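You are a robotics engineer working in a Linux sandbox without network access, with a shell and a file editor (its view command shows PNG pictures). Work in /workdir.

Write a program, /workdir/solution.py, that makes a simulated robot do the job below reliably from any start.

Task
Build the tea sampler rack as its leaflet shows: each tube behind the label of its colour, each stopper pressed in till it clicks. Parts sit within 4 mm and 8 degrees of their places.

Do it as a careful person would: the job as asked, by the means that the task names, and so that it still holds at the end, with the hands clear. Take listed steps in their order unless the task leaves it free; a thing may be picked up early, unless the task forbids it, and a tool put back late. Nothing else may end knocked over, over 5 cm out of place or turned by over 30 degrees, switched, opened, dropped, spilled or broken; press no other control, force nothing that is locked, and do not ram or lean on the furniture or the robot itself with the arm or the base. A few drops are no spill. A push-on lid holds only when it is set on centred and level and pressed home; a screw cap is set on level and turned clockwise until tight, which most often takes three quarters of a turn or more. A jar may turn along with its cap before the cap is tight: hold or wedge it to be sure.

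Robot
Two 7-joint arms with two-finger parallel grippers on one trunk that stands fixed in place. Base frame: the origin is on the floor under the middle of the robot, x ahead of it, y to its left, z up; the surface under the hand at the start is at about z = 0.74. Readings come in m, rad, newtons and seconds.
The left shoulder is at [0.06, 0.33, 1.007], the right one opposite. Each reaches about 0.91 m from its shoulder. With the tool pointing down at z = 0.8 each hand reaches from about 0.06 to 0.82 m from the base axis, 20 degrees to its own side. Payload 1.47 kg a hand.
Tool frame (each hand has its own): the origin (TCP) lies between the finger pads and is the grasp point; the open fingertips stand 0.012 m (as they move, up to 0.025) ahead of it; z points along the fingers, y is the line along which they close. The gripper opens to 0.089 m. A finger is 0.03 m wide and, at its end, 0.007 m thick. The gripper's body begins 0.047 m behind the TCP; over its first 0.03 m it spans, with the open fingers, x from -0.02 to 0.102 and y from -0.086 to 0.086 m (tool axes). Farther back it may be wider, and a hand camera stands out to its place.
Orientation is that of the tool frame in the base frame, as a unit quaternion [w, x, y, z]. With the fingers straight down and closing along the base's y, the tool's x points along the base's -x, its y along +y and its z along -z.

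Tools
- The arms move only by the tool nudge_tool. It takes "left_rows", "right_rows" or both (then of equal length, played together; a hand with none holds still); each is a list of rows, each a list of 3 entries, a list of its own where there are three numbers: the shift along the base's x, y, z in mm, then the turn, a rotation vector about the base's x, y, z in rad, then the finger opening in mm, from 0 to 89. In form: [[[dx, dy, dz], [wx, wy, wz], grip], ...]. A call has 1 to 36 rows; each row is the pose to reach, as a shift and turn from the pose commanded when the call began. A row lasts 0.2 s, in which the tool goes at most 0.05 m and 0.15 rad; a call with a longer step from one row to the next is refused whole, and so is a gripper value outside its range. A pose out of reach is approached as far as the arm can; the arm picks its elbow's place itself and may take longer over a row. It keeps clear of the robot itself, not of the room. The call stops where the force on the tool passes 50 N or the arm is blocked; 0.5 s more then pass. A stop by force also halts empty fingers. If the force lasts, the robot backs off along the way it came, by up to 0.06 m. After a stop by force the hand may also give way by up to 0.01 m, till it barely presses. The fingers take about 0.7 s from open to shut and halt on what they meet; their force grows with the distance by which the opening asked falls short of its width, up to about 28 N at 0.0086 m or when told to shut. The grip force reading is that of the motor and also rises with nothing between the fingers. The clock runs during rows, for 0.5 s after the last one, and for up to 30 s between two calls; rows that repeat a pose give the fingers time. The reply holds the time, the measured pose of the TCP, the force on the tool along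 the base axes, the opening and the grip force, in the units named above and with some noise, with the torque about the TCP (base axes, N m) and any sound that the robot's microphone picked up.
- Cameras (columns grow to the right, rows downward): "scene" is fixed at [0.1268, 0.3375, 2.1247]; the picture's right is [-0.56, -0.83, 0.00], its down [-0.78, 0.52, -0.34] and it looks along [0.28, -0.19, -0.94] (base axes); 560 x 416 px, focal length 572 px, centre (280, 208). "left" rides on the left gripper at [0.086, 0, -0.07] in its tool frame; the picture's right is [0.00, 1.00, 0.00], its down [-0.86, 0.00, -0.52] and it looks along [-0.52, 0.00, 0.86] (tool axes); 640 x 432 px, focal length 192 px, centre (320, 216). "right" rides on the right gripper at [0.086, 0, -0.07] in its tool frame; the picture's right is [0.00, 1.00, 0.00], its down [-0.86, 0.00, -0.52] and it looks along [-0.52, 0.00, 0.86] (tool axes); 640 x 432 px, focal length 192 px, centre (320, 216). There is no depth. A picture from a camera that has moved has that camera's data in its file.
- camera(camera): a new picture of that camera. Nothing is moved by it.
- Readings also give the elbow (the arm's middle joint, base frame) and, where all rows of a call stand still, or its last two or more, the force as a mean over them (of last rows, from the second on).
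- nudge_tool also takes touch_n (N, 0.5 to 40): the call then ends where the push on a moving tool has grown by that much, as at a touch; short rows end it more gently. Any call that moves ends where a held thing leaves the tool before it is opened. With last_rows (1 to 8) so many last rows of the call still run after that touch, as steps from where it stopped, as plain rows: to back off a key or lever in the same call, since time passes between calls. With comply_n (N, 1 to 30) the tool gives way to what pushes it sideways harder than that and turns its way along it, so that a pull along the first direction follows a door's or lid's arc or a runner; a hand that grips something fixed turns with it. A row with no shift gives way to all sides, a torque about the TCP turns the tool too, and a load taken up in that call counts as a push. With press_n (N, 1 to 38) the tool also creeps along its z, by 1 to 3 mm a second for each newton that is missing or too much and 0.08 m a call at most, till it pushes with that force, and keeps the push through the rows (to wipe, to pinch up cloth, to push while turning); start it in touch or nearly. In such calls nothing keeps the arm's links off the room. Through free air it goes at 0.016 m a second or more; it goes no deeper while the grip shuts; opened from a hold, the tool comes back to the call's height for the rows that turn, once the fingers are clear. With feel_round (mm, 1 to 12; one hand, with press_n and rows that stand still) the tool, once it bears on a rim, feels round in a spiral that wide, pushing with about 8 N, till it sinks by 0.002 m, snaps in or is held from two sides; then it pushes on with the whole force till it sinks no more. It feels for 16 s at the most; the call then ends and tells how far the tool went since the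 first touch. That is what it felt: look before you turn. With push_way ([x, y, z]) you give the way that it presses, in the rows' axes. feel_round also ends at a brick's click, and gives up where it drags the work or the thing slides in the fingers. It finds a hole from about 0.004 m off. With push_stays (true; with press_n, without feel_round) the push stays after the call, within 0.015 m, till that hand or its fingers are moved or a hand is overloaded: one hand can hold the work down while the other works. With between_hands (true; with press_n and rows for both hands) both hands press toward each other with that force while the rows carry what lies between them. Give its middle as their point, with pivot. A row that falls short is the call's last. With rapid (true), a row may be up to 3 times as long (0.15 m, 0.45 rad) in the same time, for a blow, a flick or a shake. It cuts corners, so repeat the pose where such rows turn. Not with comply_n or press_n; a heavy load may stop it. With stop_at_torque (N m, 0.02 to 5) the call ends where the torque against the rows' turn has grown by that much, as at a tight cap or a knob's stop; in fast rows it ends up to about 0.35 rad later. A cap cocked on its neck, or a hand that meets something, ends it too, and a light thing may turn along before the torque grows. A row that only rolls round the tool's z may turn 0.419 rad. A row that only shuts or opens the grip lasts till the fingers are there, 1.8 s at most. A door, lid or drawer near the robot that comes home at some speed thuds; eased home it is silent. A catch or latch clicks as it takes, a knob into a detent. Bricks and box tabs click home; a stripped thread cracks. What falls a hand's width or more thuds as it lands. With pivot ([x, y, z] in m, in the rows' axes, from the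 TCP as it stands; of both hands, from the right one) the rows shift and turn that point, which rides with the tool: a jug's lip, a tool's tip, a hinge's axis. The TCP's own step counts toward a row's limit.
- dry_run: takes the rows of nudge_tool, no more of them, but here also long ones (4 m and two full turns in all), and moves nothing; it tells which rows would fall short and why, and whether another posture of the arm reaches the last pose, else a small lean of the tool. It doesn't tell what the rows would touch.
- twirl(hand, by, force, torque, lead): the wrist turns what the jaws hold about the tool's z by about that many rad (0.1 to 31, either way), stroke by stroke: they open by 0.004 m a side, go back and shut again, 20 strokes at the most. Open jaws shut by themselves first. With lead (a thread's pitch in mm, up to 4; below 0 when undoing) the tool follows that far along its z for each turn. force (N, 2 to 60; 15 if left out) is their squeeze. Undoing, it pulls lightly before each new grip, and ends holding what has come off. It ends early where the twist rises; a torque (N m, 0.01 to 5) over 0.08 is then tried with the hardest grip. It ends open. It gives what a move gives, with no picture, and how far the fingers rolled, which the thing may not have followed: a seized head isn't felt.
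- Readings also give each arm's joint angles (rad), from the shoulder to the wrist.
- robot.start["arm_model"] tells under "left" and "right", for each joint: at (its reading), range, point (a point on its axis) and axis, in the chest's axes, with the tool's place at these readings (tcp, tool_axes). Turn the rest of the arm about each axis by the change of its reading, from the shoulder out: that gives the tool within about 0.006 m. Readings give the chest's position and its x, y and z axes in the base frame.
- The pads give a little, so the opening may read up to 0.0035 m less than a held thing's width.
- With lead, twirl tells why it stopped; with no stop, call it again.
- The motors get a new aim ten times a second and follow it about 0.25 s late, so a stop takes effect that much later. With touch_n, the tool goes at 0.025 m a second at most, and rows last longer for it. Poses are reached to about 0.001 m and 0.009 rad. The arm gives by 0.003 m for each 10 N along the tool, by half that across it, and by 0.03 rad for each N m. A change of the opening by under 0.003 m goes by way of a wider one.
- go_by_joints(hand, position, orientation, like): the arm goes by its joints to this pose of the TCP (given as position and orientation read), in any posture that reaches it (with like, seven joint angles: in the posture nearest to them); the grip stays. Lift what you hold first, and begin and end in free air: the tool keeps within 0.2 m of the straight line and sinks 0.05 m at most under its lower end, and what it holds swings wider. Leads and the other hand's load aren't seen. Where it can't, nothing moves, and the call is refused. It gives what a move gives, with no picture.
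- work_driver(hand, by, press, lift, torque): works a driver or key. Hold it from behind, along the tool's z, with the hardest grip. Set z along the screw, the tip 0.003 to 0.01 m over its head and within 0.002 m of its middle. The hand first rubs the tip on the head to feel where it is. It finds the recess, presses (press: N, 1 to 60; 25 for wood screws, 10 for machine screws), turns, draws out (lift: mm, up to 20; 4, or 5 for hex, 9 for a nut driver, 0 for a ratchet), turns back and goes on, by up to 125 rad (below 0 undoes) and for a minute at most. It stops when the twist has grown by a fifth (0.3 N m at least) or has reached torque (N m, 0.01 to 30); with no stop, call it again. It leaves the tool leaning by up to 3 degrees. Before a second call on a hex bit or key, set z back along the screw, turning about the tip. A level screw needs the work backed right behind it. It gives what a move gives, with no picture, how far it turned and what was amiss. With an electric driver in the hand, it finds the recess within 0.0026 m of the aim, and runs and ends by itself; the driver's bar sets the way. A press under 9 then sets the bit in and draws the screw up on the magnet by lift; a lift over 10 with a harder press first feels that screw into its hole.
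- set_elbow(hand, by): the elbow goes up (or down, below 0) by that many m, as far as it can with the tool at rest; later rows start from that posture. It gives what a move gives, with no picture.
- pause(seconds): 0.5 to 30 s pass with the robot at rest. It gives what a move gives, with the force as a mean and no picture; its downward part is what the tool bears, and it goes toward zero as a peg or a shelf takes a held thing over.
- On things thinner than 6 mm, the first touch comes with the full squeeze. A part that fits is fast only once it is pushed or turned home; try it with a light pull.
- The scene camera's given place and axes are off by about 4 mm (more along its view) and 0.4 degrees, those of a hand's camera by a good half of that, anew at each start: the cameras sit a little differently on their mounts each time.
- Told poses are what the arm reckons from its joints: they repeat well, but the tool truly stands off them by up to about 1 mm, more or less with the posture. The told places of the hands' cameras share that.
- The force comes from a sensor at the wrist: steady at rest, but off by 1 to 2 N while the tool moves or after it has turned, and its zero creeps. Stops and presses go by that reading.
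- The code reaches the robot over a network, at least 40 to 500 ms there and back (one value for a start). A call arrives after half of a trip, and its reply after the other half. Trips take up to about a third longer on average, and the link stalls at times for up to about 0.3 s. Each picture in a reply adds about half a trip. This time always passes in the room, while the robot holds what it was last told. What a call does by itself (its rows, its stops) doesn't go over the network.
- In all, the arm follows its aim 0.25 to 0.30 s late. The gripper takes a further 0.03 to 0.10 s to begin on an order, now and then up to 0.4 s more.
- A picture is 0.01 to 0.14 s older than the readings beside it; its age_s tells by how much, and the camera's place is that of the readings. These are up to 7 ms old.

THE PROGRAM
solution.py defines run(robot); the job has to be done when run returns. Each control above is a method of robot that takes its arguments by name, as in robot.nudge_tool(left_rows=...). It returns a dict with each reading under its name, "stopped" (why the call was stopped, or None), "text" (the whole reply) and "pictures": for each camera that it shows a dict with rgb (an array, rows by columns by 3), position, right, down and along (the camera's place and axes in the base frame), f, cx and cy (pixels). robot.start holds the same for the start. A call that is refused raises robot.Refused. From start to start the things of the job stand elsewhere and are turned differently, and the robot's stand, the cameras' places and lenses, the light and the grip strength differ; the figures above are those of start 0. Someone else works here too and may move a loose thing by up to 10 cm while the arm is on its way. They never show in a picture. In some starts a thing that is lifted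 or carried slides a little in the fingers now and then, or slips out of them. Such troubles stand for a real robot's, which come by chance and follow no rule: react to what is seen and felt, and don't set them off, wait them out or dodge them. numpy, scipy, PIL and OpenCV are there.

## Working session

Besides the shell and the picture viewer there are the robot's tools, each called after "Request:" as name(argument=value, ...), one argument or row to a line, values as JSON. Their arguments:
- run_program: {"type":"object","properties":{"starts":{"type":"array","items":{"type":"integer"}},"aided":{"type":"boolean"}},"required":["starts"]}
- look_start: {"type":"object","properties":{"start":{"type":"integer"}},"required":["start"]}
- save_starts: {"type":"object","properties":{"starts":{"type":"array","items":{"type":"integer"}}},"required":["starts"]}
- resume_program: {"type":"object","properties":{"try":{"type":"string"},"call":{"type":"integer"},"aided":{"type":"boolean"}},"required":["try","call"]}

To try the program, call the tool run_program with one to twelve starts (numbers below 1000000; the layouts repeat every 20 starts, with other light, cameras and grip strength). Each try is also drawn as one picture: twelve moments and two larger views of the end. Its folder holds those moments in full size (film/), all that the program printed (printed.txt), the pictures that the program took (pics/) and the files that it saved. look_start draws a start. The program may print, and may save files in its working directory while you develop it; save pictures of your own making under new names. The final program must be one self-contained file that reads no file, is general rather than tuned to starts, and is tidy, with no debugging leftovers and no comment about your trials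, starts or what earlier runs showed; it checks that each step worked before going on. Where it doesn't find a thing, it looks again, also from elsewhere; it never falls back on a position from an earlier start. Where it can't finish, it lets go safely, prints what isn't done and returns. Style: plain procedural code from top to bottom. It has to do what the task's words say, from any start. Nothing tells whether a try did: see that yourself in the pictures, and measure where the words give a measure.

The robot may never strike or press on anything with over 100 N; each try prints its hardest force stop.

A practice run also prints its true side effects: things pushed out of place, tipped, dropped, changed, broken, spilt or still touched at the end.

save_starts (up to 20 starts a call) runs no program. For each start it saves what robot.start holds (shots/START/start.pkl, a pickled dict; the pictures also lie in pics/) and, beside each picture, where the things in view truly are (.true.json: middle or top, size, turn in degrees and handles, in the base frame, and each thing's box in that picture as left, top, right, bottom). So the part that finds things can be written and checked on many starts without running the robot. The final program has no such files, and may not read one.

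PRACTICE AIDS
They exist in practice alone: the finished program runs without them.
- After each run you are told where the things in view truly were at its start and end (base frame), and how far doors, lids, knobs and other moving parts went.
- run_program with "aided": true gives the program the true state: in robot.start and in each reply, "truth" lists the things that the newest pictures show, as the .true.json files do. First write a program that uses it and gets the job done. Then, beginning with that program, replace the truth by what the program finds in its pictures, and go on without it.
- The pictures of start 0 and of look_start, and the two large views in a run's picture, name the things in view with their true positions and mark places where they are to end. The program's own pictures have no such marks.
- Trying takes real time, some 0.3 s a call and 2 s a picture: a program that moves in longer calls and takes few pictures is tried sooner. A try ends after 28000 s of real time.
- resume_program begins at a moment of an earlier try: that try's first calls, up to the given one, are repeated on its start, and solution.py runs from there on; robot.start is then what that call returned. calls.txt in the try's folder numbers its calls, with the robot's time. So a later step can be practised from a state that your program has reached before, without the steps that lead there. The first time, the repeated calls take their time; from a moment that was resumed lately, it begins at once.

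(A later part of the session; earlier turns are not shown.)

```bash
cd /workdir && sed -n 420,830p solution.py
```

```text
    length, width, height = SIZE[part["kind"]]
    if part["kind"] in HOLES:
        rim = [(a * (length / 2 + margin), b * (width / 2 + margin)) for a in np.linspace(-1, 1, 9) for b in (1, -1)]
    else:
        rim = [(width / 2 + margin) * heading(angle)[:2] for angle in np.arange(12) * np.pi / 6]
    levels = np.linspace(-margin, height + margin, int(height / 0.03) + 2)
    return on_part(part, *np.transpose([(x, y, z) for x, y in rim for z in levels]))


def without(view, parts, above=TABLE, margin=0.002):
    """The view with everything blanked out that these parts, from that height up, may hide."""
    view = {**view, "mask": view["mask"].copy()}
    for part in parts:
        points = corners(part, margin)
        if points[:, 2].max() > above + 0.003:
            points[:, 2] = np.maximum(points[:, 2], above)
            blank_out(view, points)
    return view


# ---------------------------------------------------------------- fitting a part to the edges in pictures

EDGE_CHANNEL = {"foot": "light", "rail": "pale", "block": "pale", "post": "warm", "stopper": "warm"}


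def find_edges(view, part, reach):
    """Outline points (in the part's frame), the edge pixels found for them, their normals, and how many were sought."""
    points, normals = outline(view, part)
    spots, across = project(view, points), unit(normals @ view["axes"][:, :2])
    pixels = max(reach * view["f"] / np.linalg.norm(points - view["position"], axis=1).mean(), 1.5)
    steps = np.arange(-np.ceil(pixels) - 2, np.ceil(pixels) + 2.1, 0.5)
    profile = pixels_at(view, EDGE_CHANNEL[part["kind"]], spots[:, None] + steps[:, None] * across[:, None])
    usable = ~np.isnan(profile).any(axis=1)
    if usable.sum() < 8:
        return np.zeros((0, 3)), np.zeros((0, 2)), np.zeros((0, 2)), 0
    profile, points, spots, across = profile[usable], points[usable], spots[usable], across[usable]
    fall = profile[:, :-3] + profile[:, 1:-2] - profile[:, 2:-1] - profile[:, 3:]
    middles = steps[:-3] + 0.75
    best = np.argmax((fall * np.exp(-0.3 * (middles / pixels) ** 2))[:, 1:-1], axis=1) + 1
    before, peak, after = (fall[np.arange(len(fall)), best + k] for k in (-1, 0, 1))
    offset = middles[best] + 0.25 * np.clip((after - before) / (2 * peak - before - after + 1e-9), -1, 1)
    clear = peak > max(0.02, 0.15 * np.median(peak))
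    local = (points - part["origin"]) @ part["axes"]
    return local[clear], (spots + offset[:, None] * across)[clear], across[clear], usable.sum()


def shifted(part, change):
    """The part moved by change[:3] and turned about its origin by change[3:]."""
    return {**part, "origin": part["origin"] + change[:3], "axes": Rotation.from_rotvec(change[3:]).as_matrix() @ part["axes"]}


def edge_misfit(view, part, edges):
    local, spots, across, _ = edges
    return dot(project(view, on_part(part, *local.T)) - spots, across)[:, 0]


def label_points(foot, socket):
    x, y = np.meshgrid(np.linspace(-0.015, 0.015, 11), np.linspace(-0.006, 0.006, 5))
    return on_part(foot, socket[0] + x, LABEL_OFFSET + y, SIZE["foot"][2])


def in_step(views, part):
    """How well a foot shows its labels, or a rail its wood from end to end: their holes alone also fit one hole further on."""
    if part["kind"] == "foot" and state["labels"]:
        votes = [sample(view, colour, label_points(part, at)) for view in views for at, colour in zip(SOCKETS, state["labels"])]
        return ramp(mean_seen(np.append(votes, np.ones(5))), 0.1, 0.3)
    if part["kind"] == "rail":
        x, y = np.meshgrid(np.linspace(-0.126, 0.126, 43), (-0.017, 0.017))
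        wood = np.fmax.reduce(np.vstack([sample(view, "wood", on_part(part, x, y, SIZE["rail"][2])) for view in views]))
        return ramp(mean_seen(1 - ramp(wood, 0.2, 0.4)), 0.2, 0.02)
    return 1.0


def fit(views, part, freedoms=None, reaches=(0.005, 0.003, 0.0015)):
    """Moves the part onto its edges; tells how many of them were in sight and what share of those agree."""
    if freedoms is None:
        freedoms = np.eye(6)[[0, 1, 5] if part["kind"] in HOLES else [0, 1]]
    for reach in reaches:
        found = [find_edges(view, part, reach) for view in views]
        sought = sum(edges[3] for edges in found)
        if sought < 12:
            return {**part, "sought": sought, "agree": 0.0}

        def misfit(amounts):
            moved = shifted(part, amounts @ freedoms)
            return np.concatenate([edge_misfit(view, moved, edges) for view, edges in zip(views, found)])

        result = least_squares(lambda amounts: np.append(misfit(amounts), 30 * amounts), np.zeros(len(freedoms)),
                               loss="cauchy", f_scale=max(0.5, 300 * reach), x_scale=0.001, max_nfev=12)
        slack = 0.5 + (0.001 if views[1:] else 0.0006) * views[0]["f"] / np.linalg.norm(part["origin"] - views[0]["position"])
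        agree = np.sum(np.abs(misfit(result.x)) < slack) / sought
        part = shifted(part, result.x @ freedoms)
    return {**part, "sought": sought, "agree": agree * in_step(views, part)}


def calibrate(hand, views, foot):
    """Finds how the camera sits on its mount from views of the foot out of different directions."""
    spread = np.array([0.002] * 3 + [0.004] * 3)
    freedoms = np.eye(6)[[0, 1, 5]]
    for reach in (0.004, 0.002):
        found = [find_edges(view, fit([view], foot), reach) for view in views]

        def misfit(amounts):
            for view in views:
                place_camera(view, amounts[:6])
            moved = shifted(foot, amounts[6:] @ freedoms)
            errors = [edge_misfit(view, moved, edges) for view, edges in zip(views, found)]
            return np.concatenate(errors + [np.tile(0.3 * amounts[:6] / spread, 20)])

        start = np.append(state["correction"][hand], np.zeros(3))
        amounts = least_squares(misfit, start, loss="soft_l1", f_scale=0.5, x_scale=0.001).x
        misfit(amounts)
        state["correction"][hand] = amounts[:6]
        foot = shifted(foot, amounts[6:] @ freedoms)
    return foot


# ---------------------------------------------------------------- finding parts anywhere on the table

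def peaks(scores, places, apart, least, most):
    """Indices of the best scores whose places lie apart."""
    chosen = []
    for index in np.argsort(-scores):
        if scores[index] < least or len(chosen) == most:
            break
        if all(np.linalg.norm(places[index] - places[other]) > apart for other in chosen):
            chosen.append(index)
    return chosen


def slab_pattern(kind, x, y):
    """Regions of a flat part's upper face, each with the channel that shows it and a weight."""
    length, width, _ = SIZE[kind]
    outside = np.maximum(abs(x) - length / 2, abs(y) - width / 2)
    from_hole = np.min([np.hypot(x - a, y - b) - r for a, b, r in HOLES[kind]] + [np.ones_like(x)], axis=0)
    if kind == "foot":
        labels = np.any([(abs(x - a) < 0.015) & (abs(y - LABEL_OFFSET) < 0.007) for a, _ in SOCKETS], axis=0)
        plain = (outside < -0.002) & (from_hole > 0.002) & (y > -0.018)
        marks = [("shade", from_hole < -0.002, 1), ("vivid", labels, 1)]
        return marks + [(name, plain, -1) for name in ("shade", "wood", "vivid")]
    regions = [("wood", (outside < -0.002) & (from_hole > 0.002), 1), ("wood", (outside > 0.008) & (outside < 0.025), -1.5)]
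    if kind == "rail":
        regions += [("shade", (outside < -0.002) & (from_hole > 0.002), -0.6), ("shade", from_hole < -0.003, 0.6)]
    return regions


def scan_for_slab(views, kind, z=TABLE):
    """Likely poses of a flat part, the best first."""
    step = 0.003
    grid = plane_grid(*WORK_AREA, z + SIZE[kind][2], step)
    y, x = step * np.mgrid[-52:53, -52:53]
    channels = {name for name, _, _ in slab_pattern(kind, x, y)}
    maps = {name: mean_seen(np.array([sample(view, name, grid) for view in views])).astype(np.float32) for name in channels}
    best, best_yaw = np.full(grid.shape[:2], -np.inf), np.zeros(grid.shape[:2])
    for yaw in np.arange(0, 2 * np.pi if kind == "foot" else np.pi, 0.05):
        regions = slab_pattern(kind, x * np.cos(yaw) + y * np.sin(yaw), y * np.cos(yaw) - x * np.sin(yaw))
        kernels = {name: sum(weight * mask / mask.sum() for key, mask, weight in regions if key == name) for name in channels}
        score = sum(cv2.filter2D(maps[name], -1, kernels[name].astype(np.float32)) for name in channels)
        best_yaw[score > best] = yaw
        best = np.maximum(best, score)
    places = grid.reshape(-1, 3)
    return [{**make_part(kind, at_height(places[i], z), best_yaw.flat[i]), "score": best.flat[i]}
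            for i in peaks(best.ravel(), places, 0.015, 0.2, 8)]


def channel_of(part, cylinder):
    return part["colour"] if cylinder is BAND else cylinder[3]


def round_score(views, part, origins, axes, spacing=0.008):
    """How well a round part at these poses fills its outline with its colours, and nothing beyond."""
    scores, weights = [], []
    for view in views:
        contrast = []
        for cylinder in ROUND[part["kind"]]:
            channel = channel_of(part, cylinder)
            points, normals = round_outline(view["position"], part["kind"], origins, axes, cylinder, spacing)
            margin = 0.001 + np.linalg.norm(points - view["position"], axis=-1, keepdims=True) * 1.2 / view["f"]
            inside, outside = points - np.minimum(margin, 0.003) * normals, points + 1.3 * margin * normals
            entries = [crosses(view["position"], inside, origins[..., None, :], axes[..., None, :], each)
                       for each in ROUND[part["kind"]]]
            in_front = np.argmin(entries, 0) == ROUND[part["kind"]].index(cylinder)
            for slab in view["slabs"]:
                in_front &= ~hides(slab, view["position"], inside)
            contrast.append(np.where(in_front, sample(view, channel, inside) - sample(view, channel, outside), np.nan))
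        contrast = np.concatenate(contrast, -1)
        scores.append(np.maximum(mean_seen(contrast, -1), 0) ** 2)
        weights.append(np.mean(~np.isnan(contrast), -1))
    return np.sum(np.multiply(scores, weights), 0) / np.maximum(np.sum(weights, 0), 0.4 * np.sqrt(len(views)))


def score_of(views, part):
    return round_score(views, part, part["origin"], part["axes"][:, 2], 0.003)


def refine(views, part, reach):
    """Shifts a round part by up to this reach along x, y and z to where it scores best."""
    shifts = np.stack(np.meshgrid(*[np.arange(-r, r + 1e-6, 0.001) for r in reach]), -1).reshape(-1, 3)
    scores = round_score(views, part, part["origin"] + shifts, part["axes"][:, 2], 0.003)
    weights = np.exp(20 * (scores / (scores.max() + 1e-6) - 1))
    return {**part, "origin": part["origin"] + weights @ shifts / weights.sum(), "score": scores.max()}


def scan_for_upright(views, kind, area=WORK_AREA):
    """Likely places of posts or stoppers that stand on the table, the best first."""
    low, high, _, colour = ROUND[kind][0]
    origins = plane_grid(*area, TABLE, 0.0025).reshape(-1, 3)
    origins = origins[mean_seen(np.array([sample(view, colour, origins + (low + high) / 2 * UP) for view in views])) > 0.6]
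    scores = round_score(views, {"kind": kind}, origins, UP)
    return [{**make_part(kind, origins[i]), "score": scores[i]} for i in peaks(scores, origins, 0.02, 0.2, 12)]


def there_before(channel, points):
    """How much of this colour the first views showed at these points, with the kit's small parts left out."""
    values = np.array([sample(view, channel, points) for view in state["background"]])
    return np.nansum(values, 0) / np.maximum(np.sum(~np.isnan(values), 0), 2)


def blobs(views, channel, radius, area, others):
    """Places on or over the table, outside the other parts, that have newly got this colour and are about this size."""
    spots = np.concatenate([plane_grid(*area, z, 0.005).reshape(-1, 3) for z in np.arange(TABLE + 0.008, TABLE + 0.14, 0.005)])
    fill = np.array([sample(view, channel, spots) for view in views])
    spots = spots[(mean_seen(fill) > 0.6) & (np.nansum(fill, 0) > 1.3)]
    spots = spots[np.all([distance_to(other, spots) > 0.002 for other in others], axis=0)]
    ring = np.array([heading(angle)[:2] for angle in np.arange(8) * np.pi / 4])
    contrast, sights = 0, 1
    for view in views:
        size = radius * view["f"] / np.linalg.norm(spots - view["position"], axis=1)[:, None, None]
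        inner, outer = (pixels_at(view, channel, project(view, spots)[:, None] + scale * size * ring) for scale in (0.5, 1.8))
        contrast, sights = contrast + np.maximum(mean_seen(inner - outer, 1), 0), sights + np.mean(~np.isnan(inner), 1)
    contrast = contrast / sights * (1 - there_before(channel, spots))
    lying = spots[:, 2] < TABLE + radius + 0.003
    return spots[peaks(contrast * lying, spots, 0.02, 0.15, 5) + peaks(contrast * ~lying, spots, 0.02, 0.15, 6)]


def best_pose_near(views, part, spot, cylinder):
    """Breeds guesses at the pose of a round part that has this cylinder at about this spot."""
    chance = np.random.default_rng(0)
    kind = part["kind"]
    length, (low, high, _, colour) = SIZE[kind][2], ROUND[kind][0]
    axes = unit(chance.normal(size=(1500, 3)))
    middles = spot + 0.003 * chance.normal(size=axes.shape) + (length / 2 - chance.uniform(*cylinder[:2], (len(axes), 1))) * axes
    for spread in 0.82 ** np.arange(12):
        origins = middles - length / 2 * axes
        sunk = -over_ground(underside(kind, origins, axes), views[0]["slabs"]).min(-1)
        scores = round_score(views, part, origins, axes) - 40 * np.maximum(sunk - 0.001, 0)
        parents = np.repeat(np.argsort(-scores)[:15], 20)
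        noise = spread * chance.normal(size=(3, len(parents), 3))
        noise[:, ::20] = 0
        middles = middles[parents] + 0.003 * noise[0] + 0.1 * length * noise[1, :, :1] * axes[parents]
        axes = unit(axes[parents] + 0.008 / length * noise[2])
        turned = np.arange(len(axes)) % 5 == 1
        middles[turned] += (low + high - length) * axes[turned]
        axes[turned] *= -1
    pose = make_part(kind, middles[0] - length / 2 * axes[0], np.arctan2(axes[0, 1], axes[0, 0]), np.arccos(axes[0, 2]))
    old = there_before(colour, on_part(pose, 0, 0, np.linspace(low, high, 9))).mean()
    return {**pose, "colour": part.get("colour"), "score": scores.max() - old}


def scan_for_strays(views, part, area, others):
    """Likely poses, in any attitude, of a part like this one."""
    if part["kind"] == "rail":
        guesses = [guess for rise in (0.0, 0.02, 0.045, 0.07) for guess in scan_for_slab(views, "rail", TABLE + rise)[:2]]
        found = [fit(views, make_part("rail", guess["origin"], yaw_of(guess), tilt), np.eye(6), (0.01, 0.005, 0.003, 0.0015))
                 for guess in guesses for tilt in (0.0, 0.2, -0.2)]
        return [{**pose, "score": pose["agree"]} for pose in found]
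    return [best_pose_near(views, part, spot, cylinder) for cylinder in ROUND[part["kind"]] if cylinder[2] > 0.005
            for spot in blobs(views, channel_of(part, cylinder), cylinder[2], area, others)]


def band_votes(views, tube, others, colours):
    """How much the tube's band looks like each of these colours."""
    totals, weight = np.zeros(len(colours)), 0.1
    for view in views:
        middle = on_part(tube, 0, 0, np.mean(BAND[:2]))
        toward = (view["position"] - middle) @ tube["axes"]
        distance = np.linalg.norm(tube["origin"] - view["position"])
        nearer = [other for other in others if np.linalg.norm(other["origin"] - view["position"]) < distance]
        angle = np.arctan2(toward[1], toward[0]) + np.linspace(-1, 1, 7)
        height = np.linspace(BAND[0] + 0.004, BAND[1] - 0.004, 5)[:, None]
        points = on_part(tube, 0.0125 * np.cos(angle), 0.0125 * np.sin(angle), height)
        open_view = without(view, nearer, middle[2] - 0.015)
        votes = np.array([sample(open_view, name, points).ravel() for name in colours])
        share = np.mean(~np.isnan(votes)) * min(3 * np.hypot(*unit(toward)[:2]), 1) ** 2
        totals, weight = totals + share * mean_seen(votes, 1), weight + share
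    return totals / weight


def tube_in(block, hole):
    return {**make_part("tube", on_part(block, *hole, IN_BLOCK), yaw_of(block)), "hole": hole}


def find_block(views):
    """The block and the tubes that have not been taken from it, each with its colour."""
    holes = [hole for hole in BLOCK_HOLES if hole not in state["taken"].values()]
    colours = [colour for colour in COLOURS if colour not in state["taken"]]
    best = (0.0, [])
    for guess in scan_for_slab(views, "block"):
        for turn in (0, np.pi):
            block = make_part("block", guess["origin"], yaw_of(guess) + turn)
            tubes = [tube_in(block, hole) for hole in holes]
            block = fit([without(view, tubes, TABLE + SIZE["block"][2]) for view in views], block, reaches=(0.01, 0.005, 0.002))
            tubes = [tube_in(block, hole) for hole in holes]
            votes = np.reshape([band_votes(views, tube, tubes, colours) for tube in tubes], (len(holes), len(colours)))
            pairs = list(zip(*linear_sum_assignment(-votes)))
            score = block["agree"] + guess["score"] + 0.4 * sum(votes[pair] for pair in pairs)
            if score > best[0] and block["agree"] > 0.3:
                best = (score, [block] + [{**tubes[i], "colour": colours[k], "score": votes[i, k]} for i, k in pairs])
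    return best[1]


def read_labels(views, foot):
    """The colour of the label in front of each socket."""
    votes = [[share_of(views, name, label_points(foot, socket)) for name in COLOURS] for socket in SOCKETS]
    return [list(COLOURS)[k] for k in linear_sum_assignment(-np.array(votes))[1]]


# ---------------------------------------------------------------- what stands where

def seat_of(kind, slot, foot=None):
    foot = foot or state["foot"]
    seat = make_part(kind, on_part(foot, *slot, SEAT[kind]), yaw_of(foot))
    return {**seat, "colour": state["labels"][SOCKETS.index(slot)] if kind == "tube" else None}


def rack_parts(foot=None):
    foot = foot or state["foot"]
    return [foot] + [seat_of(*step, foot) for step in state["built"]] if foot else []


def all_but(part):
    return rack_parts() + [other for other in state["loose"] if other is not part]


def steps_left():
    return [step for step in STEPS if step not in state["built"]]


def alike(part, other):
    return part["kind"] == other["kind"] and part.get("colour") == other.get("colour")


def held_parts(hand):
    """What this hand holds, in the base frame: a list of one part or none."""
    if state["held"] is None or state["held"]["hand"] != hand:
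        return []
    point, axes = tool_pose(hand)
    return [{**state["held"], "origin": point + axes @ state["held"]["origin"], "axes": axes @ state["held"]["axes"]}]


# ---------------------------------------------------------------- keeping clear of things

def hand_points(width, lean=0.0):
    """Points on the hand's hull, in the tool frame; where it leans far, the wrist's motors count too."""
    half, tip = width / 2, fingertip(width)
    finger = [(half, tip), (half + 0.007, tip), (half + 0.008, tip - 0.01), (half + 0.009, tip - 0.02),
              (half + 0.014, tip - 0.04), (half + 0.028, -0.035), (half + 0.042, -0.05)]
    points = [(x, side * y, z) for y, z in finger for x in (-0.015, 0.0, 0.015) for side in (1, -1)]
    points += [(x, y, -0.047) for x in np.linspace(-0.036, 0.036, 5) for y in np.linspace(-0.045, 0.045, 6)]
    points += [(x, y, z) for x in (0.055, 0.08, 0.105) for y in (-0.015, 0.015) for z in (-0.06, -0.095)]
    points += [0.056 * heading(angle) + z * UP for angle in np.arange(12) * np.pi / 6 for z in np.linspace(-0.09, -0.3, 7)]
    if abs(lean) > 0.5:
        points += [radius * heading(angle) - 0.247 * UP for angle in np.arange(24) * np.pi / 12 for radius in (0.1, 0.14)]
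    return np.array(points)


def distance_to_leaflet(points):
    """The leaflet stands somewhere behind the parts and leans back."""
    face = state["back"] + 0.25 * (points[..., 2] - TABLE)
    return np.maximum(face - points[..., 0], points[..., 2] - TABLE - 0.27)


def placed(points, pose):
    """Points given in the tool frame, with the tool at a pose of (point, yaw, lean)."""
    return pose[0] + points @ tool_axes(*pose[1:]).T


def hull_of(hand, lean):
    """Points on the hand and on what it holds, in the tool frame."""
    if held_parts(hand):
        return np.vstack([hand_points(SIZE[state["held"]["kind"]][1], lean), corners(state["held"])])
    return hand_points(state["aim"][hand]["grip"], lean)


def crowding(points, parts):
    """A cost for how near these points come to the leaflet, the shoulders and the parts; above 10 where they hit a part."""
    to_parts = min([distance_to(part, points).min() for part in parts], default=1.0)
    to_rest = min([distance_to_leaflet(points).min()] + [np.hypot(*(points - at).T[:2]).min() - 0.1 for at in SHOULDER.values()])
    return 100 * np.clip(0.015 - min(to_parts, to_rest), 0, 0.04) + 10 * (to_parts < 0.001)


def strain(hand, pose):
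    """How awkward this pose is for the arm; above 10 where it is out of reach."""
    point, yaw, lean = pose
    upright = point - 0.247 * (tool_axes(yaw, lean)[:, 2] + UP)
    spare, turn = spare_reach(hand, upright), wrist_turn(hand, upright, yaw)
    stretch = np.hypot(*(upright - SHOULDER[hand])[:2])
    cost = 0.04 * (turn - 1.5) ** 2 + max(0, 0.9 - turn) + 4 * max(0, 0.1 - spare) + 2 * abs(stretch - 0.35)
    cost += max(0, lean - 0.4) * (abs(turn - np.pi) + 40 * max(0, 0.25 - stretch))
    cost += 2 * sum(np.linalg.norm(point - p) < 0.12 and abs(yaw - y) < 0.5 for h, p, y in state["awkward"] if h == hand)
    return cost + (0 if spare > 0.004 and 0.25 < turn < 5.9 else 10 + abs(spare))


def best_pose(hand, choices, width, parts, rise):
    """Of these pairs of pose and cost, the pose that is best to reach from above and leaves room; and its whole cost."""
    costs = [cost + max(strain(hand, pose), strain(hand, (pose[0] + rise * UP, *pose[1:]))) for pose, cost in choices]
    best = (aimed_pose(hand), np.inf)
    for index in np.argsort(costs):
        if costs[index] < best[1]:
            pose = choices[index][0]
            points = placed(hand_points(width, pose[2]), pose)
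```

```bash
cd /workdir && sed -n 830,1220p solution.py
```

```text
            points = placed(hand_points(width, pose[2]), pose)
            cost = costs[index] + crowding(np.vstack([points + share * rise * UP for share in (0, 0.3, 0.6, 1)]), parts)
            best = min(best, (pose, cost), key=lambda choice: choice[1])
    return best


def yaws_along(yaw, step):
    return yaw + step * np.arange(-round(2.6 * np.pi / step), round(2.6 * np.pi / step))


def lift_elbow(robot, hand):
    if abs(state["reply"][hand + "_joint angles"][2]) > 0.6:
        state["reply"] = robot.set_elbow(hand=hand, by=0.15)


def unbend_wrist(robot, hand):
    """Leaning may have bent the wrist backward, which rows do not undo: goes upright by the joints, high over the table."""
    if state["reply"][hand + "_joint angles"][5] < 0.2:
        point, yaw, lean = aimed_pose(hand)
        travel(robot, hand, [(at_height(point, max(point[2], 0.96)), yaw, lean)], 0.02)
        point = within_reach(hand, at_height(point, 1.02), 0.05)
        turn = np.clip(wrist_turn(hand, point, yaw), 0.5, 5.5)
        x, y, z, w = Rotation.from_matrix(tool_axes(bearing(hand, point) + SIDE[hand] * turn)).as_quat()
        like = [-SIDE[hand] * bearing(hand, point), 0.1, 0.0, 1.9, 0.0, 1.3, turn - np.pi]
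        state["reply"] = robot.go_by_joints(hand=hand, position=point.tolist(), orientation=[w, x, y, z], like=like)
        aim_at_reading(hand)


def pose_gap(pose, other):
    """A rough measure of how far two poses differ in place, yaw and lean."""
    return np.linalg.norm(pose[0] - other[0]) + abs(pose[1] - other[1]) + abs(pose[2] - other[2])


def check_move(hand, reply):
    """Raises Trouble unless the hand is where it was sent, with its load."""
    aim = state["aim"][hand]
    for part in held_parts(hand):
        if opening(hand) < SIZE[part["kind"]][1] - (0.012 if part["kind"] == "stopper" else 0.005):
            state["held"] = None
            raise Trouble(f"the {part['kind']} slipped out of the fingers")
    point, axes = tool_pose(hand)
    if reply["stopped"] or np.linalg.norm(point - aim["point"]) > 0.006 or np.linalg.norm(axes - aim["axes"]) > 0.06:
        state["awkward"].append((hand, *aimed_pose(hand)[:2]))
        aim_at_reading(hand)
        raise Trouble(f"the {hand} hand fell short of its goal ({reply['stopped'] or 'out of reach'})")


def clear_heights(hand, poses):
    """The least heights of the hand at which it and its load pass well over everything near these poses."""
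    hull = hull_of(hand, max(abs(pose[2]) for pose in poses))
    points = np.array([placed(hull, pose) for pose in poses])
    floor = np.full(points.shape[:2], CARRY if held_parts(hand) else CRUISE)
    for parts, berth in ((rack_parts(), 0.03), (state["loose"], 0.06)):
        for part in parts:
            near = distance_to(part, points * [1, 1, 0] + middle_of(part)[2] * UP) < berth
            floor[near] = np.maximum(floor[near], corners(part)[:, 2].max() + 0.015)
    return np.array([pose[0][2] for pose in poses]) + np.max(floor - points[..., 2], axis=1)


def route(hand, start, goal, pull):
    """Poses from over the start to over the goal, drawn back in between by this much; a load is lifted no higher than it must."""
    farthest = max(start[0][0], goal[0][0]) - pull
    drawn_back = [(np.minimum(point, [farthest, np.inf, np.inf]), yaw, lean) for point, yaw, lean in (start, goal)]
    stations = [start] + [b for a, b in zip([start] + drawn_back, drawn_back + [goal]) if pose_gap(a, b) > 0]
    step = 0.015 if held_parts(hand) else 0.035
    poses = [start] + poses_through(stations, step)
    heights = clear_heights(hand, poses)
    kept = [0, -1] if held_parts(hand) else slice(None)
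    heights[kept] = np.maximum(heights, [pose[0][2] for pose in poses])[kept]
    rows = np.arange(len(poses))
    heights = np.max(heights - 0.65 * step * abs(rows - rows[:, None]), axis=1)
    return [(within_reach(hand, at_height(point, z), 0.008), yaw, lean) for (point, yaw, lean), z in zip(poses, heights)]


def go_over(robot, hand, point, yaw, lean=0.0):
    """Goes to a pose from above, over every part on the way and swinging round away from the leaflet."""
    if lean < 0.3 and aimed_pose(hand)[2] > lean + 0.1:
        unbend_wrist(robot, hand)
    start, goal = aimed_pose(hand), (point, yaw, lean)
    if np.hypot(*(point - start[0])[:2]) > 0.015 or abs(yaw - start[1]) + abs(lean - start[2]) > 0.15:
        hull = hull_of(hand, max(abs(lean), abs(start[2])))
        for pull in np.arange(0, 0.2, 0.02):
            poses = route(hand, start, goal, pull)
            gaps = [distance_to_leaflet(placed(hull, pose)).min() for pose in poses]
            if min(gaps) > min(0.01, gaps[0] - 0.002, gaps[-1] - 0.002):
                break
        check_move(hand, follow(robot, hand, poses_through([start, poses[0]], 0.025) + poses[1:]))
    if pose_gap(aimed_pose(hand), goal) > 0.0005:
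        check_move(hand, travel(robot, hand, [goal], 0.005, touch_n=6))


def park(robot, hand):
    point = np.array([0.36, SIDE[hand] * 0.42, 1.06])
    if np.linalg.norm(state["aim"][hand]["point"] - point) > 0.01:
        go_over(robot, hand, point, bearing(hand, point) + SIDE[hand] * 0.9)
        lift_elbow(robot, hand)


def set_grip(robot, hand, width):
    state["aim"][hand]["grip"] = width
    send(robot, hand, [aimed_pose(hand)])


# ---------------------------------------------------------------- looking the table over

def overview(robot):
    """Views of the whole table from both hands; each time from other places."""
    places = OVERVIEWS[state["overviews"] % len(OVERVIEWS)]
    state["overviews"] += 1
    views = []
    for hand in sorted(SIDE, key=lambda h: SIDE[h] * state["aim"][h]["point"][1]):
        park(robot, OTHER[hand])
        for x, y, yaw in places:
            go_over(robot, hand, np.array([x, SIDE[hand] * y, 1.06]), SIDE[hand] * yaw)
            views.append(look(robot, hand))
    return views


def look_from(robot, hand, point, turn):
    """A view from this point, or from as near to it as the hand gets, with the wrist turned by this much."""
    point = within_reach(hand, point, 0.04)
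    yaw = bearing(hand, point) + SIDE[hand] * turn
    while crowding(placed(hand_points(0.089), (point, yaw, 0.0)), all_but(None)) > 0.5 and point[2] < 1.05:
        point = within_reach(hand, point + 0.02 * UP, 0.04)
    go_over(robot, hand, point, yaw)
    return look(robot, hand)


def look_at_rack(robot, hand):
    park(robot, OTHER[hand])
    return [look_from(robot, hand, at_height(on_part(state["foot"], along, 0), z), turn)
            for turn, z, along in ((0.7, 0.92, 0.04), (1.6, 1.0, 0.0), (2.7, 0.92, -0.04))]


def nearer_hand(point):
    return max(SIDE, key=lambda hand: min(spare_reach(hand, point), 0.35))


def best_fit(views, guesses):
    fits = [fit(views, guess) for guess in guesses]
    fits = [part for part in fits if part["agree"] > 0.3]
    return max(fits, key=lambda part: part["agree"] + 2 * part["score"], default=None)


def fit_rack(views, other_feet=()):
    """Takes the rack's place from its uppermost flat part; False if that is not where it was, nor over one of these feet."""
    fits = []
    for foot in [state["foot"], *other_feet]:
        guide = [part for part in rack_parts(foot) if part["kind"] in HOLES][-1]
        top = guide["origin"][2] + SIZE[guide["kind"]][2]
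        fits.append(fit([without(view, rack_parts(foot), top) for view in views], guide))
    found = max(fits, key=lambda part: part["agree"] * part["sought"])
    if found["agree"] > 0.5:
        state["foot"] = make_part("foot", at_height(found["origin"], TABLE), yaw_of(found))
    return found["agree"] > 0.5


def find_rack(views):
    """Finds the rack anywhere on the table: by its foot, or by the rail once that covers the foot."""
    if RAIL_STEP not in state["built"]:
        found = best_fit(views, scan_for_slab(views, "foot"))
        if found is None and state["foot"] is None:
            raise Trouble("the rack's foot is not to be seen")
        if state["foot"] is None or (found and found["agree"] > 0.55):
            state["foot"] = found
    elif not fit_rack(views):
        yaw = yaw_of(state["foot"])
        feet = [make_part("foot", at_height(guess["origin"], TABLE), yaw + wrap(yaw_of(guess) - yaw, np.pi))
                for guess in scan_for_slab(views, "rail", TABLE + SEAT["rail"])]
        fit_rack(views, [foot for foot in feet if np.linalg.norm(foot["origin"] - state["foot"]["origin"]) < 0.12])


def among_slabs(views):
    return [{**view, "slabs": [part for part in all_but(None) if part["kind"] in HOLES]} for view in views]


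def sits_in_place(views, kind, slot):
    """Whether these views show the part down in its seat; a tube is known by its band's colour."""
    seat = seat_of(kind, slot)
    if kind == "rail":
        found = fit(views, seat, np.eye(6))
        return found["agree"] > 0.5 and abs(corners(found) - corners(seat))[:, 2].max() < 0.006
    if kind == "tube":
        vote = band_votes(views, seat, [part for part in rack_parts() if part["kind"] == kind], [seat["colour"]])[0]
        return vote > 0.2
    found = refine(among_slabs(views), seat, (0.003, 0.003, 0.009))
    if kind == "post" and found["score"] <= 0.2:  # it has no outline against other wood
        return share_of(views, "beech", on_part(seat, 0, 0, np.linspace(0.02, 0.06, 9))) > 0.9
    return found["score"] > 0.2 and found["origin"][2] - seat["origin"][2] < 0.005


def check_rack(robot):
    """Strikes off what close views do not show in its place, and returns them; what carries a later part is sound if that is."""
    views = look_at_rack(robot, nearer_hand(state["foot"]["origin"]))
    if not fit_rack(views) and any(kind == "tube" for kind, _ in state["built"]):
        raise Trouble("the rack is not where it was")
    for kind, slot in state["built"][::-1]:
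        covers = {"post": [RAIL_STEP], "rail": [("tube", at) for at in SOCKETS], "tube": [("stopper", slot)], "stopper": []}[kind]
        if not set(covers) & set(state["built"]) and not sits_in_place(views, kind, slot):
            print(f"A {kind} is not seen in its place.")
            state["built"].remove((kind, slot))
            state["surveyed"] = False
    return views


def missing_parts():
    missing = [seat_of(*step) for step in steps_left()]
    for part in state["loose"]:
        match = next((other for other in missing if alike(part, other)), None)
        missing = [other for other in missing if other is not match]
    return missing


def find_stray(views, like, area, least):
    """The likeliest pose in which a part like this one rests on the table or on other parts, or None."""
    others = all_but(like)
    confusing = {"post": ("post", "rail", "block"), "rail": ("tube", "block")}.get(like["kind"], (like["kind"],))
    views = among_slabs([without(view, [part for part in others if part["kind"] in confusing], margin=0.005) for view in views])
    best = None
    for found in scan_for_strays(views, like, area, others):
        points, middle = corners(found), middle_of(found)
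        resting = -0.012 < min([points[:, 2].min() - TABLE] + [abs(distance_to(other, points)).min() for other in others]) < 0.008
        spine = on_part(found, 0, 0, np.linspace(*ROUND[like["kind"]][0][:2], 9)) if like["kind"] in ROUND else middle
        overlaps = any(distance_to(other, spine).min() < -0.004 for other in others if other["kind"] in ROUND)
        free = over_ground(middle, others) > 0 and not overlaps
        score = found["score"] - 0.25 * sum(np.linalg.norm(middle - spot) < 0.02 for spot in state["bare spots"])
        if score > least and resting and free and distance_to_leaflet(middle) > -0.07:
            best, least = {**found, "colour": like.get("colour"), "stray": True, "score": score}, score
    return best


def find_standing(views, known=None):
    """Takes for the loose parts those that stand on the table as they should; if some are known, only those."""
    state["loose"] = find_block([without(view, rack_parts()) for view in views])
    for kind in ("rail", "stopper", "post"):
        wanted = sum(step[0] == kind for step in steps_left())
        if wanted:
            open_views = [without(view, all_but(None)) for view in views]
            if kind == "rail":
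                found = list(filter(None, [best_fit(open_views, scan_for_slab(open_views, kind))]))
            else:
                found = [fit(open_views, part) for part in scan_for_upright(open_views, kind) if part["score"] > 0.4]
            state["background"] = [without(view, found) for view in state["background"]]
            state["loose"] += [part for part in found if known is None or any(
                alike(part, other) and np.linalg.norm(part["origin"] - other["origin"]) < 0.008 for other in known)][:wanted]
    state["background"] = [without(view, [part for part in state["loose"] if "hole" in part]) for view in state["background"]]


def calibrate_on_foot(robot, hand):
    """Corrects this hand's camera, and the foot's place, by close views of the foot; returns those."""
    views = look_at_rack(robot, hand)
    foot = fit(views, state["foot"])
    if foot["agree"] < 0.15:
        raise Trouble("the rack's foot is not where it was")
    state["foot"] = calibrate(hand, views, foot)
    return views


def first_survey(robot):
    """Finds the foot and the loose parts: roughly, to keep clear of them, and again once the cameras are corrected."""
    views = overview(robot)
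    find_rack(views)
    find_standing(views)
    state["back"] = max(corners(part)[:, 0].max() for part in all_but(None)) + 0.01
    close_views = [view for hand in SIDE for view in calibrate_on_foot(robot, hand)]
    for view in views:
        place_camera(view, state["correction"][view["hand"]])
    state["labels"] = read_labels(views + close_views, state["foot"])
    state["background"] = views
    find_standing(views + close_views)
    state["back"] = max(corners(part)[:, 0].max() for part in all_but(None)) + 0.01
    state["table spots"] = [at_height(part["origin"], TABLE) for part in all_but(None)]
    state["surveyed"] = not missing_parts()


def survey(robot):
    """Finds the rack and all loose parts anew; those that do not stand as they stood count as strays."""
    views = overview(robot)
    find_rack(views)
    close_views = check_rack(robot) if state["built"] else []
    find_standing(views, [part for part in state["loose"] if "stray" not in part])
    for like in missing_parts():
        state["loose"] += filter(None, [find_stray(views + close_views, like, WORK_AREA, 0.2)])
    state["surveyed"] = True


# ---------------------------------------------------------------- picking up

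def jaw_gap(kind):
    return SIZE[kind][1] + 0.02


def hover_height(kind):
    """How far the hand rises from a grasp till its fingertips are well over the part."""
    return SIZE[kind][2] - GRASP[kind] + (0.085 if kind == "rail" else 0.05)


def resting_lean(kind, up):
    """The lean at which to let go of a part whose axis lies so in the tool frame, and a cost for how well it then stands.

    A part that cannot be turned upright in one go is laid on its side."""
    standing = np.arctan2(up[0], -up[2])
    lean = np.clip(standing, LEAST_LEAN, MOST_LEAN[kind])
    if abs(lean - standing) <= RIGHTS_ITSELF[kind]:
        return lean, 0.5 * abs(lean - standing) / RIGHTS_ITSELF[kind]
    lying = standing - np.sign(standing) * np.pi / 2
    lean = np.clip(lying, LEAST_LEAN, MOST_LEAN[kind])
    return lean, 3 + 4 * abs(lean - lying)


def grasp_poses(part):
    """Pairs of pose and cost: from straight above, or for a stray at any lean and as deep as the ground lets the fingers go."""
    kind, axis = part["kind"], part["axes"][:, 2]
    if "stray" not in part:
        yaws = yaws_along(yaw_of(part), np.pi if kind == "rail" or "hole" in part else np.pi / 12)
        return [((on_part(part, 0, 0, GRASP[kind]), yaw, 0.0), 0.0) for yaw in yaws]
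    slabs = [other for other in all_but(part) if other["kind"] in HOLES]
    on_end = kind != "rail" and abs(axis[2]) > 0.98
    overlaps = np.arange(0.011, -0.002 if on_end else 0.0035, -0.0007)
    choices = []
    for yaw, lean in product(yaws_along(yaw_of(part), np.pi / 6 if on_end else np.pi), np.arange(LEAST_LEAN, 1.0, 0.075)):
        axes = tool_axes(yaw, lean)
        hull = hand_points(SIZE[kind][1], lean) @ axes.T
        resting, cost = resting_lean(kind, axis @ axes)
        for along, aside in product((0, -1, 1), repeat=2):
            offset = [along * (0.04 if kind == "rail" else 0.009), aside * 0.006, -fingertip(SIZE[kind][1])]
            points = on_part(part, 0, 0, GRASP[kind] - 0.014) + axes @ offset + overlaps[:, None] * axes[:, 2]
            body = points[:, None] + hull
            room = np.min([body[..., 2] - TABLE] + [distance_to(slab, body) for slab in slabs], axis=(0, 2))
            for index in np.flatnonzero(room > 0.0012)[:1]:
                extra = abs(lean) + 0.5 * abs(resting) + 0.07 * index + 0.5 * abs(along) + 0.6 * abs(aside)
                choices.append(((points[index], yaw, lean), cost + extra))
    return choices


def plan_grasp(hand, part):
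    return best_pose(hand, grasp_poses(part), jaw_gap(part["kind"]), all_but(part), hover_height(part["kind"]))


def refit_tube(view, tube):
    """Places the tubes by the block that they stand in, and makes sure of this one's colour."""
    block = next(part for part in state["loose"] if part["kind"] == "block")
    tubes = [part for part in state["loose"] if "hole" in part]
    found = fit([without(view, tubes, TABLE + SIZE["block"][2])], block)
    if found["agree"] < 0.7:
        found = next(iter(find_block([without(view, rack_parts())])), found)
        if found["agree"] < 0.7:
            return False
    block.update(found)
    for other in tubes:
        other.update(tube_in(block, other["hole"]))
    votes = band_votes([view], tube, tubes, COLOURS)
    return votes[list(COLOURS).index(tube["colour"])] > max(0.1, 0.7 * votes.max())


def refit(view, part):
    """Corrects a loose part's place from a close view, searching round about if it was moved; False if it is not seen."""
    kind = part["kind"]
    if "hole" in part:
        return refit_tube(view, part)
    if "stray" in part:
        score = fit([view], part)["agree"] if kind == "rail" else score_of(among_slabs([view]), part)
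        return score > 0.12
    view = without(view, [other for other in all_but(part) if other["kind"] in (kind, "foot", "block", "tube")])
    if kind == "tube":
        found = refine([view], part, (0.007, 0.007, 0))
        part.update(found)
        return part["score"] > 0.15
    for search in (False, True):
        if not search:
            guesses = [part]
        elif kind == "rail":
            guesses = scan_for_slab([view], kind)
        else:
            guesses = scan_for_upright([view], kind, (part["origin"] - 0.13, part["origin"] + 0.13))
        for guess in guesses:
            found = fit([view], guess)
            if found["agree"] > (0.75 if kind == "rail" else (1.45 if search else 0.9) - score_of([view], found)):
                part.update(found)
                return True
    return False


def pick_up(robot, hand, part):
    """Shuts the fingers on a loose part after a look from above and another from between them, and lifts it."""
    kind = part["kind"]
    rise = hover_height(kind) * UP
    park(robot, OTHER[hand])
    state["aim"][hand]["grip"] = jaw_gap(kind)
    for _ in range(4):
        (point, yaw, lean), cost = plan_grasp(hand, part)
```

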